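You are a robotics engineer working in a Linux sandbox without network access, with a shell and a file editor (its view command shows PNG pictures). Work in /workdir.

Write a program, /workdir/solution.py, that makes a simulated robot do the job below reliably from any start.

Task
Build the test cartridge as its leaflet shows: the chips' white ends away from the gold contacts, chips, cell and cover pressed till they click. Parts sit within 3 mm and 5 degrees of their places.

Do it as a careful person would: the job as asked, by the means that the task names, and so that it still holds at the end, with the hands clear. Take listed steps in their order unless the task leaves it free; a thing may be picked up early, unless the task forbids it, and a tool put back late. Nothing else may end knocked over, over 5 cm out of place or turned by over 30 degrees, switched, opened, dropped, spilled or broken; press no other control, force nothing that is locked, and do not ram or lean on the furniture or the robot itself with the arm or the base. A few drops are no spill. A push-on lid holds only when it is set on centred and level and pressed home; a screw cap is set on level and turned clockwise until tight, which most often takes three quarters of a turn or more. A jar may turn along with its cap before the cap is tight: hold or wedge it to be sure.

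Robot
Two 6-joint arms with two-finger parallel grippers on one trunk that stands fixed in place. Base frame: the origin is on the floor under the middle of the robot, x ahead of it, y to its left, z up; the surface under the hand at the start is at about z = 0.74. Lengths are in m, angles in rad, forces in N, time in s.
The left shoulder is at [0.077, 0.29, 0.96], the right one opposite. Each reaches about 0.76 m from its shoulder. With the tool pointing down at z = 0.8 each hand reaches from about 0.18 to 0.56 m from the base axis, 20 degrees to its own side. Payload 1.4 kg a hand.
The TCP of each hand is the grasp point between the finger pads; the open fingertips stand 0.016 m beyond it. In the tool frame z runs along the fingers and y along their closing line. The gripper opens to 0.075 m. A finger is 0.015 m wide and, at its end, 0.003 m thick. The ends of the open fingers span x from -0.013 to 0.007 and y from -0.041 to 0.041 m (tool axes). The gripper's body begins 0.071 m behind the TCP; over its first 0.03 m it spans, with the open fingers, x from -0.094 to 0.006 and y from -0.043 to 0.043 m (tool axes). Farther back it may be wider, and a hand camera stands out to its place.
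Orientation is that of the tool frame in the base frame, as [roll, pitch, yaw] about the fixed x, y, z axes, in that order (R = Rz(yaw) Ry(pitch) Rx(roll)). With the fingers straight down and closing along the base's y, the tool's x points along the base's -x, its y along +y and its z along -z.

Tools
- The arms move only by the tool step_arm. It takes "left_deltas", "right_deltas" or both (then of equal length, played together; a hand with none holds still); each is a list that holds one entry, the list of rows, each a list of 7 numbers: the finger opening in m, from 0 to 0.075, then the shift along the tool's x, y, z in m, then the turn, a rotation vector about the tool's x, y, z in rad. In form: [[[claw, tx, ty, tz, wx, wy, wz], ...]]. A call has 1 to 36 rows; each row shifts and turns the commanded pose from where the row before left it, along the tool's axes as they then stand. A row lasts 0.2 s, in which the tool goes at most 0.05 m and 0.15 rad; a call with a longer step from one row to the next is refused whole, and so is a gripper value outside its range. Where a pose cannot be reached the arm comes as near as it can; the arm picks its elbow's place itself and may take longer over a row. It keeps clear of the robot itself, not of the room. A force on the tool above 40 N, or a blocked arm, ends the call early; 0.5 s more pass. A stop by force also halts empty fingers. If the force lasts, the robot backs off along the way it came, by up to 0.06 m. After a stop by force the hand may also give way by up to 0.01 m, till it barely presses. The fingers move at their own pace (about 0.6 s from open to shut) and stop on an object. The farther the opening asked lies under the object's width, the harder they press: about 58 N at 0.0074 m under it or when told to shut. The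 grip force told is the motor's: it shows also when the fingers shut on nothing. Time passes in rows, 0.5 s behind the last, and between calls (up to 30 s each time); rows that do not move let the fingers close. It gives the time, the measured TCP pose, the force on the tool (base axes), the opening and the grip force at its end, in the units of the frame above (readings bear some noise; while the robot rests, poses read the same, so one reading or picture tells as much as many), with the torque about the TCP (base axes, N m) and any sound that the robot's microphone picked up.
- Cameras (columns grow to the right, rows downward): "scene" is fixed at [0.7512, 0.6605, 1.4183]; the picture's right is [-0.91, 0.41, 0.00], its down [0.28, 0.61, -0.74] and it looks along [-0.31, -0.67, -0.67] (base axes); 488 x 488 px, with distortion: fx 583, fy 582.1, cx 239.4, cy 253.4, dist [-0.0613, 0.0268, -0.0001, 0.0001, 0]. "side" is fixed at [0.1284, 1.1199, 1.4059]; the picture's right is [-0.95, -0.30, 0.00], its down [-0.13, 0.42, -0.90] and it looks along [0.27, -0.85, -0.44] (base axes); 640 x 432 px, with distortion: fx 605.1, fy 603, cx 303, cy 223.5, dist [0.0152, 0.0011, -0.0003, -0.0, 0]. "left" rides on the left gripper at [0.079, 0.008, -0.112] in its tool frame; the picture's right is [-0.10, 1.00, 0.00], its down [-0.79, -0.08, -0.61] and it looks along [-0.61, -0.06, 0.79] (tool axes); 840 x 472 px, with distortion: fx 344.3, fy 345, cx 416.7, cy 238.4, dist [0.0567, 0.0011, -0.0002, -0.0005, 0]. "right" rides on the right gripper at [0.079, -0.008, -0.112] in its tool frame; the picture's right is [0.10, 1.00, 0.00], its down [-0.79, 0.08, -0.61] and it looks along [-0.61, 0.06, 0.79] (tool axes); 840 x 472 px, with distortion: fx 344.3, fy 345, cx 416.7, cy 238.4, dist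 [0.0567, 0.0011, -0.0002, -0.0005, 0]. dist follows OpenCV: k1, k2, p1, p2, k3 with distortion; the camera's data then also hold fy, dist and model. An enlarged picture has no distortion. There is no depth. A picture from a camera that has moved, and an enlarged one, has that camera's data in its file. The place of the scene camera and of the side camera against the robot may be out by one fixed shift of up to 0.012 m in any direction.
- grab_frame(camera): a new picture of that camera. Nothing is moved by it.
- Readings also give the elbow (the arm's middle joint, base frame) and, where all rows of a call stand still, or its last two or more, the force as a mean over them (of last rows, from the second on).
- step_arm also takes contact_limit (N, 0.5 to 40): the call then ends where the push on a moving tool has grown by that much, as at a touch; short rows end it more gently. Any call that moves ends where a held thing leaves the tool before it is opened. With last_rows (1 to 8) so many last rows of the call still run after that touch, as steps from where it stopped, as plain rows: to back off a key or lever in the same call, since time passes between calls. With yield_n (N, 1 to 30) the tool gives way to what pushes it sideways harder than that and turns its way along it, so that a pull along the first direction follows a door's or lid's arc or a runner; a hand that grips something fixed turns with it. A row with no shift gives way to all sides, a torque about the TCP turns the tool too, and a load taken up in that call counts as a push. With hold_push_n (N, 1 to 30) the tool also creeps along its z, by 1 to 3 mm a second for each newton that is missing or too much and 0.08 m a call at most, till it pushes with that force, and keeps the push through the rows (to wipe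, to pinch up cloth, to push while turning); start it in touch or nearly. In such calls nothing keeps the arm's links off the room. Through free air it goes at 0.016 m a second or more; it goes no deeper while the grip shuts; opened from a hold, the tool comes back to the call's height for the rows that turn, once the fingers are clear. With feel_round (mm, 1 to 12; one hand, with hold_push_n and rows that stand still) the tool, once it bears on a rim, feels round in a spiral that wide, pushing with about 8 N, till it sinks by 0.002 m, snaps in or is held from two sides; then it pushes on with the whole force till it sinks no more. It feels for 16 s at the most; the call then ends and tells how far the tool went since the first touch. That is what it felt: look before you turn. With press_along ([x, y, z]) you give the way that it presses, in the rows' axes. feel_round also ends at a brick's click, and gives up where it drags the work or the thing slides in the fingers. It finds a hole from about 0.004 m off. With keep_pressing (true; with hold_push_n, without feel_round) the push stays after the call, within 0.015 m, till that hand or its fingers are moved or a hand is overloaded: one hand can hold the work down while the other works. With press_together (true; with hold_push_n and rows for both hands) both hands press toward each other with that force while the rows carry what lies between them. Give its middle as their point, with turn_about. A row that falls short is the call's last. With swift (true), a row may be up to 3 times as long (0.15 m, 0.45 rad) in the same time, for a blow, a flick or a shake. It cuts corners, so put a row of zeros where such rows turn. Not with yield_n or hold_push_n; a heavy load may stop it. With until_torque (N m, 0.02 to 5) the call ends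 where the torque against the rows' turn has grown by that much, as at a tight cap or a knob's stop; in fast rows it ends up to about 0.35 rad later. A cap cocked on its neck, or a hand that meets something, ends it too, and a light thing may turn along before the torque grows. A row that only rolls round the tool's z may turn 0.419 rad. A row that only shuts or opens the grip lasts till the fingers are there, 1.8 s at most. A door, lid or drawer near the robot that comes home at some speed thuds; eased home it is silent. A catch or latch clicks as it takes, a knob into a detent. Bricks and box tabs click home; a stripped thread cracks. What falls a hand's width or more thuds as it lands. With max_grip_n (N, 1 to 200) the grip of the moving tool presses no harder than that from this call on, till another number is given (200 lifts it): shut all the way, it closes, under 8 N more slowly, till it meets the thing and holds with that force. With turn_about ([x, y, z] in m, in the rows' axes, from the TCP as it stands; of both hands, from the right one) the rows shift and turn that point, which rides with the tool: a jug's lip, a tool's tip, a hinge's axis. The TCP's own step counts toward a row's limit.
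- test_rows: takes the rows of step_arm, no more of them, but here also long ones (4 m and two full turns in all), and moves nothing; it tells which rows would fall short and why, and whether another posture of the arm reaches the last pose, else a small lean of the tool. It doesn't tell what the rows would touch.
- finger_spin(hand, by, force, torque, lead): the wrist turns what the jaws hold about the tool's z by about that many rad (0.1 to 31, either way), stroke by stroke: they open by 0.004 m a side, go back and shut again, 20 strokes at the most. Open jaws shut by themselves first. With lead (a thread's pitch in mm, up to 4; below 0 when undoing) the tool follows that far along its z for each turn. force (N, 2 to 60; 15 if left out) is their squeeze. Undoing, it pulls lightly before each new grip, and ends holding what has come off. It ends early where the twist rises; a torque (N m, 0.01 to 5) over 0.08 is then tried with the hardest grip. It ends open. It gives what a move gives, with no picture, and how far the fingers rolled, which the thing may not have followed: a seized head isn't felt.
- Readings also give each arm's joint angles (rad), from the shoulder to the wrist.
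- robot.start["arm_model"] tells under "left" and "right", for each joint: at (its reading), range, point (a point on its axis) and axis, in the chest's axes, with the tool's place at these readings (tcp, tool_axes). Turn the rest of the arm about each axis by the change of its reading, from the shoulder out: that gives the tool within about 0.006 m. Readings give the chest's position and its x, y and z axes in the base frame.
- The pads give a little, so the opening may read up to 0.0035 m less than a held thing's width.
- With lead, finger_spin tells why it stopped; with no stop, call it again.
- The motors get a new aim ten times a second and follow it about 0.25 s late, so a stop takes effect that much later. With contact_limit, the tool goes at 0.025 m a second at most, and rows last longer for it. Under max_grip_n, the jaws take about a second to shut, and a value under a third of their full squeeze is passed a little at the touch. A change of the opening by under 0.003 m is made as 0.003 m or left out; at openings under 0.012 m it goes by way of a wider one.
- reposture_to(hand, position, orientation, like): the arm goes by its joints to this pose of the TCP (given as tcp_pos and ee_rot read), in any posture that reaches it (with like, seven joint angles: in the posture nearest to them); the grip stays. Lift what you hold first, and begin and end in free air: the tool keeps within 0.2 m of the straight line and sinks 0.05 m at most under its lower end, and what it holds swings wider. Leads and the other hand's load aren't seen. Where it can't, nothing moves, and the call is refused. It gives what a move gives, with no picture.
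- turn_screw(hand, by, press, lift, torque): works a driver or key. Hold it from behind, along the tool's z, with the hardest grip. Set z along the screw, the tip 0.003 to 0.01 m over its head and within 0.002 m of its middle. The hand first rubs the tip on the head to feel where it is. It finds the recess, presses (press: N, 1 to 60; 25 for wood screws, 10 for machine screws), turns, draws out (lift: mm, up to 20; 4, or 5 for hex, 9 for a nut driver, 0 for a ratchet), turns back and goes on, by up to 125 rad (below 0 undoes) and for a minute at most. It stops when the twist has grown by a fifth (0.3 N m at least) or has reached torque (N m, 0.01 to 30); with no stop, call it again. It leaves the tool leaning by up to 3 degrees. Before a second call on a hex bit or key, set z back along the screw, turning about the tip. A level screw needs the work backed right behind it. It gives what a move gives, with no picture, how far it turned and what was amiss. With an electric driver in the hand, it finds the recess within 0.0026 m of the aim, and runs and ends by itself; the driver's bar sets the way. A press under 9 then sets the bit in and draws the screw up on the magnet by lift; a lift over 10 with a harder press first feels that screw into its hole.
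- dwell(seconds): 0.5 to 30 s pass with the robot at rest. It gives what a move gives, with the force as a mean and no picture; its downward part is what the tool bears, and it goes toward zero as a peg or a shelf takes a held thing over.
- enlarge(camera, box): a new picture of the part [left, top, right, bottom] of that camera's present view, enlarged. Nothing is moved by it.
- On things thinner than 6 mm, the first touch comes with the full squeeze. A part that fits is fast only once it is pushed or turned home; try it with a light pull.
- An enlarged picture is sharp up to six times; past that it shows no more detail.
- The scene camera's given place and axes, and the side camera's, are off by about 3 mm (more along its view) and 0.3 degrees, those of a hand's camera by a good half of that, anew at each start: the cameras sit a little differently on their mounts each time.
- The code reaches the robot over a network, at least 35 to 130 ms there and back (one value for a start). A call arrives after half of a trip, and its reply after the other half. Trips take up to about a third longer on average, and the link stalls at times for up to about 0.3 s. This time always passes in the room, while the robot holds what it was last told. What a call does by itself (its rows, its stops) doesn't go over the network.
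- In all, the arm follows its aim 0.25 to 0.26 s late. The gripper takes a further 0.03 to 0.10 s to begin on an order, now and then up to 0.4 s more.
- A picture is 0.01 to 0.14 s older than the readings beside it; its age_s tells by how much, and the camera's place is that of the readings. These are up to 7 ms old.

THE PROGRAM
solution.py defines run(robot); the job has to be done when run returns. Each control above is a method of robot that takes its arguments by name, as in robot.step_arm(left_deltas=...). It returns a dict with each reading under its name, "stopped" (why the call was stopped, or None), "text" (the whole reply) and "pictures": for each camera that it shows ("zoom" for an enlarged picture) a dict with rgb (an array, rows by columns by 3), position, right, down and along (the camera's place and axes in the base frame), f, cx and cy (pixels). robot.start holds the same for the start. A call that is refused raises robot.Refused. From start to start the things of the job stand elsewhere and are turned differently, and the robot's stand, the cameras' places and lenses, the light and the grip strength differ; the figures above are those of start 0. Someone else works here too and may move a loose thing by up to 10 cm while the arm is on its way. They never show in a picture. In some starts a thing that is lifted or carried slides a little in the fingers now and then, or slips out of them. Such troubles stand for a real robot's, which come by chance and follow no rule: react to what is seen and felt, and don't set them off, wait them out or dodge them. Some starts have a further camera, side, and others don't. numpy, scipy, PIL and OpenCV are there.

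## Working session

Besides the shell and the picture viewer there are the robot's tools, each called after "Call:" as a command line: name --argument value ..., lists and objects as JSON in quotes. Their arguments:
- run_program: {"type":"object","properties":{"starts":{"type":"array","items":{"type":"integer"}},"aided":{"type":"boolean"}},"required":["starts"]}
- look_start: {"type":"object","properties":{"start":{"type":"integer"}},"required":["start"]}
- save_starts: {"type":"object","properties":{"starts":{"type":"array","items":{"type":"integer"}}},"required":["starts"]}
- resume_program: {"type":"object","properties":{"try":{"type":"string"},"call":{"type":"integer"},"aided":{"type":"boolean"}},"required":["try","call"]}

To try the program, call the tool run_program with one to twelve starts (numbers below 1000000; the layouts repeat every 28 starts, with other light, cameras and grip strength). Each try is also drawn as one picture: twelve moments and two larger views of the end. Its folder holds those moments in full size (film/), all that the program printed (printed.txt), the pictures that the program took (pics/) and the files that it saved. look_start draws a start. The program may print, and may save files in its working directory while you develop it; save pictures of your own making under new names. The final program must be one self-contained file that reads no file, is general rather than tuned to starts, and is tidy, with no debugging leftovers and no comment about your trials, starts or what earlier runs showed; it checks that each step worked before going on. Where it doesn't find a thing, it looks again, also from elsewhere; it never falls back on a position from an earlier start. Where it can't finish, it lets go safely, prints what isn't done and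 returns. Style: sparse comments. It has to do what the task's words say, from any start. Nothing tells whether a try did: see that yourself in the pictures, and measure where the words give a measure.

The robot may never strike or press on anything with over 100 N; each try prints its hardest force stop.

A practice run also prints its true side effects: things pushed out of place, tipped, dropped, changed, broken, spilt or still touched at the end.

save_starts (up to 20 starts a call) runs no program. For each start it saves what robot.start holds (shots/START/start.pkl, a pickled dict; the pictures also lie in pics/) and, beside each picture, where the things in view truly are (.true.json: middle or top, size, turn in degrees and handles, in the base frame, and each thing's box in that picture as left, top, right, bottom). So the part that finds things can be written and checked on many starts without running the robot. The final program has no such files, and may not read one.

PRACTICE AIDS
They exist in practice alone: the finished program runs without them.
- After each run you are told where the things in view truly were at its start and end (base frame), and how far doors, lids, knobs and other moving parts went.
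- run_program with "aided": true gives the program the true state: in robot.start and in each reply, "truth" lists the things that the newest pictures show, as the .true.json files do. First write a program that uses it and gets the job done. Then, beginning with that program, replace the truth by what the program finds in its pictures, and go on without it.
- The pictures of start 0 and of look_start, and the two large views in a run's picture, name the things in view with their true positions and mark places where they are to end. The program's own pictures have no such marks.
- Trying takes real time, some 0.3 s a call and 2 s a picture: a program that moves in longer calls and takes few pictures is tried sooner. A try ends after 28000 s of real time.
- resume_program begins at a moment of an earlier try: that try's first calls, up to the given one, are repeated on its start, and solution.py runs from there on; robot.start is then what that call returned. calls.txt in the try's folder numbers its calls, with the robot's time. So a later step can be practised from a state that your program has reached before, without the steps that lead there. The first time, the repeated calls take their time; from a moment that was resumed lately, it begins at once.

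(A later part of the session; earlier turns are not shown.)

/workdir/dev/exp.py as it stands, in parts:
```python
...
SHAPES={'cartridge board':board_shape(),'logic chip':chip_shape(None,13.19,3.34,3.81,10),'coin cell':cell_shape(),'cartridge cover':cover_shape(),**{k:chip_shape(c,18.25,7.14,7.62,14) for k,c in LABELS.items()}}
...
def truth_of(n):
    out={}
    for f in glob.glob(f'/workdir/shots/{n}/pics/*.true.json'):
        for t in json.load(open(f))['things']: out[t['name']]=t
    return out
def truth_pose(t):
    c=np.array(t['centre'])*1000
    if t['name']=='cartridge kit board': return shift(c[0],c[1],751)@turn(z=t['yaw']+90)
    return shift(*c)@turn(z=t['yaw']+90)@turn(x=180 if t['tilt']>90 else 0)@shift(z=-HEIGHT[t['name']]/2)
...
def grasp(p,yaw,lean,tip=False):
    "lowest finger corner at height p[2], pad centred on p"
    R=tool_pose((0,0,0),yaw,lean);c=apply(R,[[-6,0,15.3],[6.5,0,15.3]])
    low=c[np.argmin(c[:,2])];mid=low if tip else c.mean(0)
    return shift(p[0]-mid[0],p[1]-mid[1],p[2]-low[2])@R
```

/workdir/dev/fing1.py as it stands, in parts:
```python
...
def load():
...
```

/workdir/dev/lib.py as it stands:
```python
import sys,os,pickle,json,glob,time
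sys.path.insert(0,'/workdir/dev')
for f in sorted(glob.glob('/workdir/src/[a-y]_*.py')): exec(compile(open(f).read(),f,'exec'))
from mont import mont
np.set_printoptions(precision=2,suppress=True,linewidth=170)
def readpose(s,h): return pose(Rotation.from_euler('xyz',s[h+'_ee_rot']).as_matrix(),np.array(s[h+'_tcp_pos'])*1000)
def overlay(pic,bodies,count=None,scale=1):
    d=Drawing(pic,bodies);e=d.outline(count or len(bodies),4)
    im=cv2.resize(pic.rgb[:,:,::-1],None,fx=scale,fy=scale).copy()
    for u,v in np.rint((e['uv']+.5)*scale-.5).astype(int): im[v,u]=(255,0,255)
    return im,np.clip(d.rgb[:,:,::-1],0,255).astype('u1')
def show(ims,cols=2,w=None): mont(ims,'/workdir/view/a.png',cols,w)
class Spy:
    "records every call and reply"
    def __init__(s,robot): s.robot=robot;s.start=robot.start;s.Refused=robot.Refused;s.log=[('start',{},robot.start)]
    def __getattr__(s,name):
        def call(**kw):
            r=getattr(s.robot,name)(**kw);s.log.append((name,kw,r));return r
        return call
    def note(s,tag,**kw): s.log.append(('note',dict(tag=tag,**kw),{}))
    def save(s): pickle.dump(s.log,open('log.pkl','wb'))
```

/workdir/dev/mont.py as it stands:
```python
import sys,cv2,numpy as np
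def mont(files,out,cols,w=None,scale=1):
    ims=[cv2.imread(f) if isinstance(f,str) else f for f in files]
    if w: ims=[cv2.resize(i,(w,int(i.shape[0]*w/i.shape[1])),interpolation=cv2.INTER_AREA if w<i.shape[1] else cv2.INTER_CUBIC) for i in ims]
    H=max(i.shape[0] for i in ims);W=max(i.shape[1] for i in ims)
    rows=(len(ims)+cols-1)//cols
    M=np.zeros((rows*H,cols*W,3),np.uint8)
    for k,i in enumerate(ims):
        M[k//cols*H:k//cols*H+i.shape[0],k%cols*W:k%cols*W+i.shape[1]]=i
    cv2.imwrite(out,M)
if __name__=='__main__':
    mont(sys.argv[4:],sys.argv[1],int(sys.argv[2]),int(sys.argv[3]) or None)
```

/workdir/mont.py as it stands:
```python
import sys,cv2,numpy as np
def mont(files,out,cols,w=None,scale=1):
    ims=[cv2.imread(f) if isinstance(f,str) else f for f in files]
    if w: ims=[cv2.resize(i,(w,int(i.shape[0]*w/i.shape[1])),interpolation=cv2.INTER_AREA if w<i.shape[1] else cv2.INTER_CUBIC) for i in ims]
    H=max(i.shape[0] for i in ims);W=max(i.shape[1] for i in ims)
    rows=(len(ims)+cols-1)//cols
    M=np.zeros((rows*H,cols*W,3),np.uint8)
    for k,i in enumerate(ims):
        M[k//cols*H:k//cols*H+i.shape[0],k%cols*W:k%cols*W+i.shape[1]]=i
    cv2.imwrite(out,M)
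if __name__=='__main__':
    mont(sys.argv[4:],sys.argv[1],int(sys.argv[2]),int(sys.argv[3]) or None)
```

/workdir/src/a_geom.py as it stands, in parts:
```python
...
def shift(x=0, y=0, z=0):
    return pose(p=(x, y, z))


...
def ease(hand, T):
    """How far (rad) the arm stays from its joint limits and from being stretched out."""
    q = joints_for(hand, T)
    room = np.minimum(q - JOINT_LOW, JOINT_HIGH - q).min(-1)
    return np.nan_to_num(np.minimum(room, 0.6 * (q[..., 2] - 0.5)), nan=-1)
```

```bash
cd /workdir && cat > /tmp/t.py <<'E'
import sys; sys.path.insert(0,'/workdir/dev')
from exp import *
tr=truth_of(0);K=truth_pose(tr['cartridge kit board']);P={k:truth_pose(tr[k]) for k in SHAPES}
B=K@SHELL_AT@shift(z=7)
for n,goal,p,yaws in (('logic chip',B@shift(4,-19.5,1.9),(0,0,5.8),(0,90,-90)),('coin cell',B@shift(6,-42,4.1),(0,0,.5),(90,-90)),('cartridge cover',K@SHELL_AT@shift(z=2.76),(0,0,8),(90,-90))):
    for h in HANDS:
        for y in yaws:
            print(n,h,y,[l for l in range(-45,50,5) if min(ease(h,shift(z=dz)@T@grasp(p,y,l)) for T in (goal,P[n]) for dz in (0,40))>.08])
E
python /tmp/t.py
```

```text
logic chip left 0 [35, 40, 45]
logic chip left 90 []
logic chip left -90 [35, 40, 45]
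logic chip right 0 [20, 25, 30, 35, 40, 45]
logic chip right 90 [25, 30, 35, 40, 45]
logic chip right -90 [-40, -35]
coin cell left 90 []
coin cell left -90 []
coin cell right 90 [20, 25, 30, 35, 40, 45]
coin cell right -90 [-45, -40, -35, -30, -25, -20, -15]
cartridge cover left 90 []
cartridge cover left -90 []
cartridge cover right 90 []
cartridge cover right -90 []
```

```bash
cd /workdir && rm -f view/a.png && python mont.py view/a.png 3 660 $(for n in 1 5 9 14 18 23 26 31 37; do ls shots/$n/pics/*left.png; done) && python - <<'E'
import sys; sys.path.insert(0,'/workdir/dev')
from exp import *
for n in range(0,40,3):
    s=pickle.load(open(f'shots/{n}/start.pkl','rb'))
    t=truth_of(n)
    print(n,s['chest position'] if 'chest position' in s else s.get('chest'),t['cartridge kit board']['centre'],s['left_tcp_pos'],s['right_tcp_pos'],list(s['pictures']))
print([k for k in s])
E
```

```text
0 [0.0003, -0.0002, 0.9602] [0.525, 0.02, 0.751] [0.3098, 0.1243, 0.9646] [0.3007, -0.1462, 0.9642] ['scene', 'right', 'left', 'side']Traceback (most recent call last):
  File "<stdin>", line 6, in <module>
KeyError: 'cartridge kit board'
```

View /workdir/view/a.png

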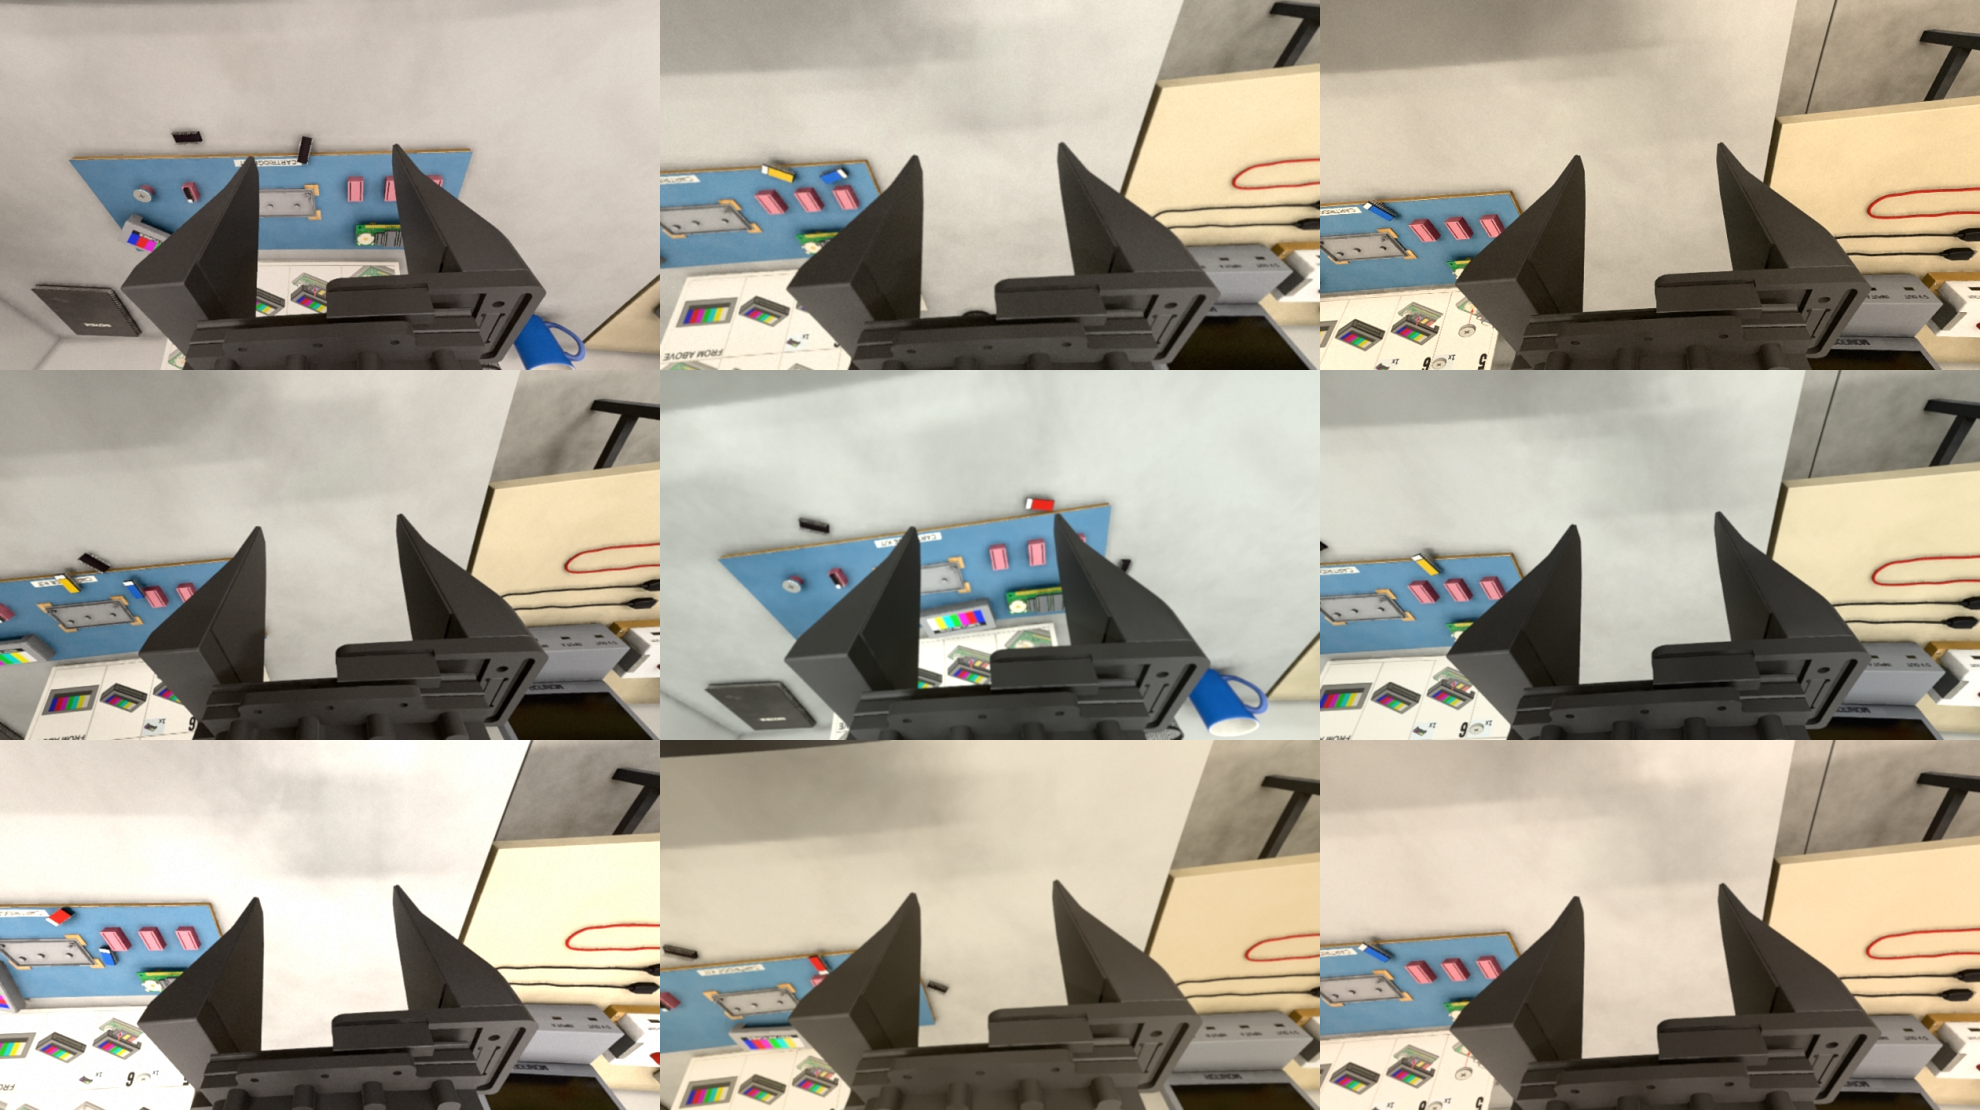

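```bash
cd /workdir && python - <<'E'
import sys; sys.path.insert(0,'/workdir/dev')
from exp import *
for n in range(0,40):
    s=pickle.load(open(f'shots/{n}/start.pkl','rb'))
    t=truth_of(n)
    print(n,s['chest position'],t.get('cartridge kit board',{}).get('centre'),s['left_tcp_pos'],s['right_tcp_pos'],np.array(s['left_ee_rot']),len(s['pictures']),[k for k in t if k not in SHAPES and k not in('cartridge kit board','cartridge bottom shell')],[k for k in SHAPES if k not in t])
E
```

```text
0 [0.0003, -0.0002, 0.9602] [0.525, 0.02, 0.751] [0.3098, 0.1243, 0.9646] [0.3007, -0.1462, 0.9642] [-3.14  0.    3.14] 4 [] []
1 [-0.0001, 0.0001, 0.96] [0.525, 0.02, 0.751] [0.3112, 0.1206, 0.9645] [0.2611, -0.465, 1.0046] [-3.14 -0.    3.14] 4 [] []
2 [-0.0001, -0.0, 0.96] [0.525, -0.03, 0.751] [0.308, 0.129, 0.9644] [0.2524, -0.4717, 0.9637] [-3.14  0.    3.14] 4 [] []
3 [0.0001, -0.0002, 0.9601] None [0.2377, 0.4878, 0.9959] [0.2798, -0.4329, 0.9637] [ 3.13  0.   -3.14] 4 [] []
4 [0.0001, 0.0002, 0.9601] None [0.2535, 0.4706, 0.963] [0.2666, -0.4529, 0.9626] [ 3.13  0.   -3.14] 4 [] []
5 [-0.0001, 0.0, 0.9599] None [0.2521, 0.4777, 0.964] [0.2704, -0.45, 0.9632] [ 3.13  0.   -3.14] 4 [] []
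6 [0.0001, -0.0002, 0.9601] [0.525, 0.02, 0.751] [0.2724, 0.4478, 0.9634] [0.3485, -0.1862, 0.9642] [ 3.13 -0.   -3.14] 4 [] []
7 [-0.0001, -0.0, 0.96] None [0.241, 0.4883, 0.964] [0.2786, -0.4357, 1.0097] [ 3.13  0.   -3.14] 4 [] []
8 [-0.0, -0.0001, 0.96] [0.525, 0.02, 0.751] [0.3588, 0.2196, 0.9643] [0.2768, -0.4414, 0.964] [-3.14  0.    3.14] 4 [] []
9 [0.0, -0.0, 0.9601] None [0.2754, 0.4375, 0.9608] [0.2429, -0.4853, 0.964] [ 3.14 -0.   -3.14] 4 [] []
10 [0.0001, 0.0002, 0.9601] None [0.2561, 0.4659, 0.9591] [0.2655, -0.459, 1.0167] [ 3.14 -0.01 -3.14] 4 [] []
11 [-0.0001, 0.0, 0.9599] None [0.2811, 0.5733, 0.9611] [0.289, -0.4232, 0.9639] [ 3.13  0.   -3.14] 4 [] []
12 [-0.0, -0.0, 0.96] None [0.252, 0.4781, 0.9643] [0.2698, -0.4478, 1.0175] [ 3.13 -0.   -3.14] 4 [] []
13 [-0.0001, -0.0, 0.96] [0.525, 0.07, 0.751] [0.3271, 0.2207, 0.9646] [0.2815, -0.4328, 0.9639] [ 3.14 -0.    3.14] 4 [] []
14 [-0.0, -0.0, 0.96] None [0.2593, 0.4591, 0.9907] [0.259, -0.4608, 1.0054] [ 3.13  0.   -3.14] 4 [] []
15 [0.0001, 0.0001, 0.96] None [0.2695, 0.4503, 0.963] [0.2512, -0.4744, 0.9636] [ 3.14 -0.01 -3.14] 4 [] []
16 [0.0001, -0.0, 0.9601] None [0.2298, 0.4972, 0.964] [0.2866, -0.4235, 0.9621] [ 3.13 -0.   -3.14] 4 [] []
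17 [0.0, 0.0002, 0.96] None [0.2091, 0.513, 0.9981] [0.2961, -0.4003, 0.9603] [ 3.13 -0.   -3.14] 4 [] []
18 [0.0003, 0.0001, 0.96] [0.525, -0.03, 0.751] [0.3182, 0.1009, 0.9646] [0.3365, -0.2057, 0.9645] [-3.14  0.    3.14] 4 [] []
19 [0.0, -0.0002, 0.96] [0.475, 0.02, 0.751] [0.3477, 0.1878, 0.9641] [0.3172, -0.1052, 0.9645] [-3.13  0.    3.14] 4 ['cartridge leaflet'] []
20 [0.0001, -0.0001, 0.9599] None [0.2824, 0.4314, 0.9849] [0.2348, -0.4878, 0.9633] [ 3.13  0.   -3.14] 4 [] []
21 [0.0, -0.0001, 0.96] [0.475, 0.02, 0.751] [0.3036, 0.1391, 1.0044] [0.3043, -0.1382, 0.9643] [-3.14  0.    3.14] 4 ['cartridge leaflet'] []
22 [-0.0, 0.0, 0.96] None [0.2448, 0.4772, 0.961] [0.2755, -0.4466, 0.9989] [ 3.14 -0.01 -3.14] 4 [] []
23 [0.0, 0.0, 0.9599] [0.525, -0.08, 0.751] [0.2817, 0.4295, 0.9627] [0.3277, -0.2191, 0.9848] [ 3.13 -0.   -3.14] 4 [] []
24 [0.0, -0.0001, 0.96] [0.525, -0.08, 0.751] [0.2492, 0.1086, 1.021] [0.3348, -0.2101, 0.9642] [ 3.14 -0.01  3.14] 4 [] []
25 [0.0001, 0.0001, 0.9598] None [0.2406, 0.4839, 1.0003] [0.2784, -0.4384, 0.9626] [ 3.13  0.   -3.14] 4 [] []
26 [0.0, -0.0, 0.96] None [0.2418, 0.4854, 0.9645] [0.2795, -0.4405, 0.9873] [ 3.14 -0.   -3.14] 4 [] []
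27 [0.0001, 0.0, 0.9601] None [0.2688, 0.4555, 0.9934] [0.2543, -0.472, 1.0215] [ 3.13  0.   -3.14] 4 [] []
28 [0.0002, 0.0, 0.9599] [0.525, 0.02, 0.751] [0.2652, 0.4526, 1.0115] [0.2904, -0.1651, 0.9924] [ 3.13  0.   -3.14] 4 [] []
29 [0.0, 0.0001, 0.96] None [0.2622, 0.4616, 1.015] [0.2602, -0.4645, 0.9841] [ 3.14  0.   -3.14] 4 [] []
30 [0.0, -0.0003, 0.96] None [0.2667, 0.4499, 1.005] [0.2528, -0.4719, 0.9636] [ 3.13 -0.   -3.14] 4 [] []
31 [-0.0, -0.0001, 0.96] None [0.2381, 0.4901, 0.9639] [0.2802, -0.433, 1.0105] [ 3.13 -0.   -3.14] 4 [] []
32 [0.0001, 0.0001, 0.9599] None [0.2527, 0.47, 0.9629] [0.2669, -0.4533, 0.9627] [ 3.13 -0.   -3.14] 4 [] []
33 [-0.0001, 0.0001, 0.96] [0.475, 0.02, 0.751] [0.3091, 0.1255, 0.9646] [0.2692, -0.4477, 1.0154] [-3.14  0.    3.14] 4 ['cartridge leaflet'] []
34 [-0.0001, -0.0001, 0.96] [0.525, 0.02, 0.751] [0.3082, 0.1291, 0.9646] [0.2478, -0.4758, 0.9645] [-3.14  0.    3.14] 4 [] []
35 [0.0002, 0.0002, 0.9601] None [0.2408, 0.488, 0.9643] [0.2784, -0.4354, 0.9638] [ 3.13  0.   -3.14] 4 [] []
36 [0.0, 0.0001, 0.96] [0.525, 0.02, 0.751] [0.3716, 0.2127, 0.9645] [0.2758, -0.4396, 0.9911] [-3.14  0.    3.14] 4 [] []
37 [-0.0001, -0.0001, 0.96] None [0.2764, 0.4393, 0.962] [0.2424, -0.4843, 0.9638] [ 3.14 -0.01 -3.14] 4 [] []
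38 [0.0001, -0.0001, 0.96] [0.525, 0.02, 0.751] [0.2556, 0.4656, 0.9598] [0.373, -0.1894, 0.9646] [ 3.14 -0.01  3.14] 4 ['cartridge leaflet'] []
39 [-0.0, -0.0002, 0.9601] None [0.2263, 0.4959, 1.005] [0.2869, -0.4203, 0.9626] [ 3.14 -0.    3.14] 4 [] []
```

```bash
cd /workdir && python - <<'E'
import sys; sys.path.insert(0,'/workdir/dev')
from exp import *
for n in (19,21,33,38):
    t=truth_of(n);print(t['cartridge leaflet'],t['cartridge bottom shell']['centre'])
for n in range(28):
    t=truth_of(n);k=np.array(t['cartridge bottom shell']['centre'][:2])*1000+[15,0]
    f=lambda q:'%4d %4d z%3d y%4d t%3d'%(*(np.array(q['centre'][:2])*1000-k),q['centre'][2]*1000-751,(q['yaw']+270)%360-180,q['tilt'])
    print('%2d'%n,k.astype(int),' | '.join(f(t[c]) for c in list(LABELS)+['cartridge cover']))
E
rm -f view/a.png; python mont.py view/a.png 3 640 $(for n in 3 11 19 22 24 27; do ls shots/$n/pics/*side.png; done)
```

```text
{'name': 'cartridge leaflet', 'centre': [0.715, 0.02, 0.873], 'size': [0.42, 0.193, 0.265], 'yaw': -90.0, 'tilt': 0, 'foot_top_z': [0.74, 1.005], 'box': [118, 302, 473, 487]} [0.46, 0.02, 0.757]
{'name': 'cartridge leaflet', 'centre': [0.71, -0.037, 0.873], 'size': [0.42, 0.193, 0.265], 'yaw': -96.0, 'tilt': 0, 'foot_top_z': [0.74, 1.005], 'box': [132, 294, 463, 486]} [0.46, 0.02, 0.757]
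{'name': 'cartridge leaflet', 'centre': [0.712, 0.088, 0.873], 'size': [0.42, 0.193, 0.265], 'yaw': -91.0, 'tilt': 0, 'foot_top_z': [0.74, 1.005], 'box': [330, 301, 521, 400]} [0.46, 0.02, 0.757]
{'name': 'cartridge leaflet', 'centre': [0.751, -0.008, 0.873], 'size': [0.42, 0.193, 0.265], 'yaw': -88.0, 'tilt': 0, 'foot_top_z': [0.74, 1.005], 'box': [-7, 370, 256, 495]} [0.51, 0.02, 0.757]
 0 [525  20]  -17  314 z -6 y-134 t  0 | -127  -82 z -6 y -69 t180 | -124  153 z -6 y 100 t180 |   66 -175 z 10 y  45 t  0
 1 [525  20] -129 -106 z -6 y -89 t180 | -110   55 z  1 y -14 t157 |   39  267 z  5 y  10 t  0 |   65 -212 z 10 y -40 t  0
 2 [525 -30] -142  214 z -6 y -99 t180 |  -94  -27 z  5 y 128 t  0 |  -83   33 z  5 y-122 t  0 |   73  -19 z 10 y 169 t  0Traceback (most recent call last):
  File "<stdin>", line 6, in <module>
KeyError: 'cartridge bottom shell'
```

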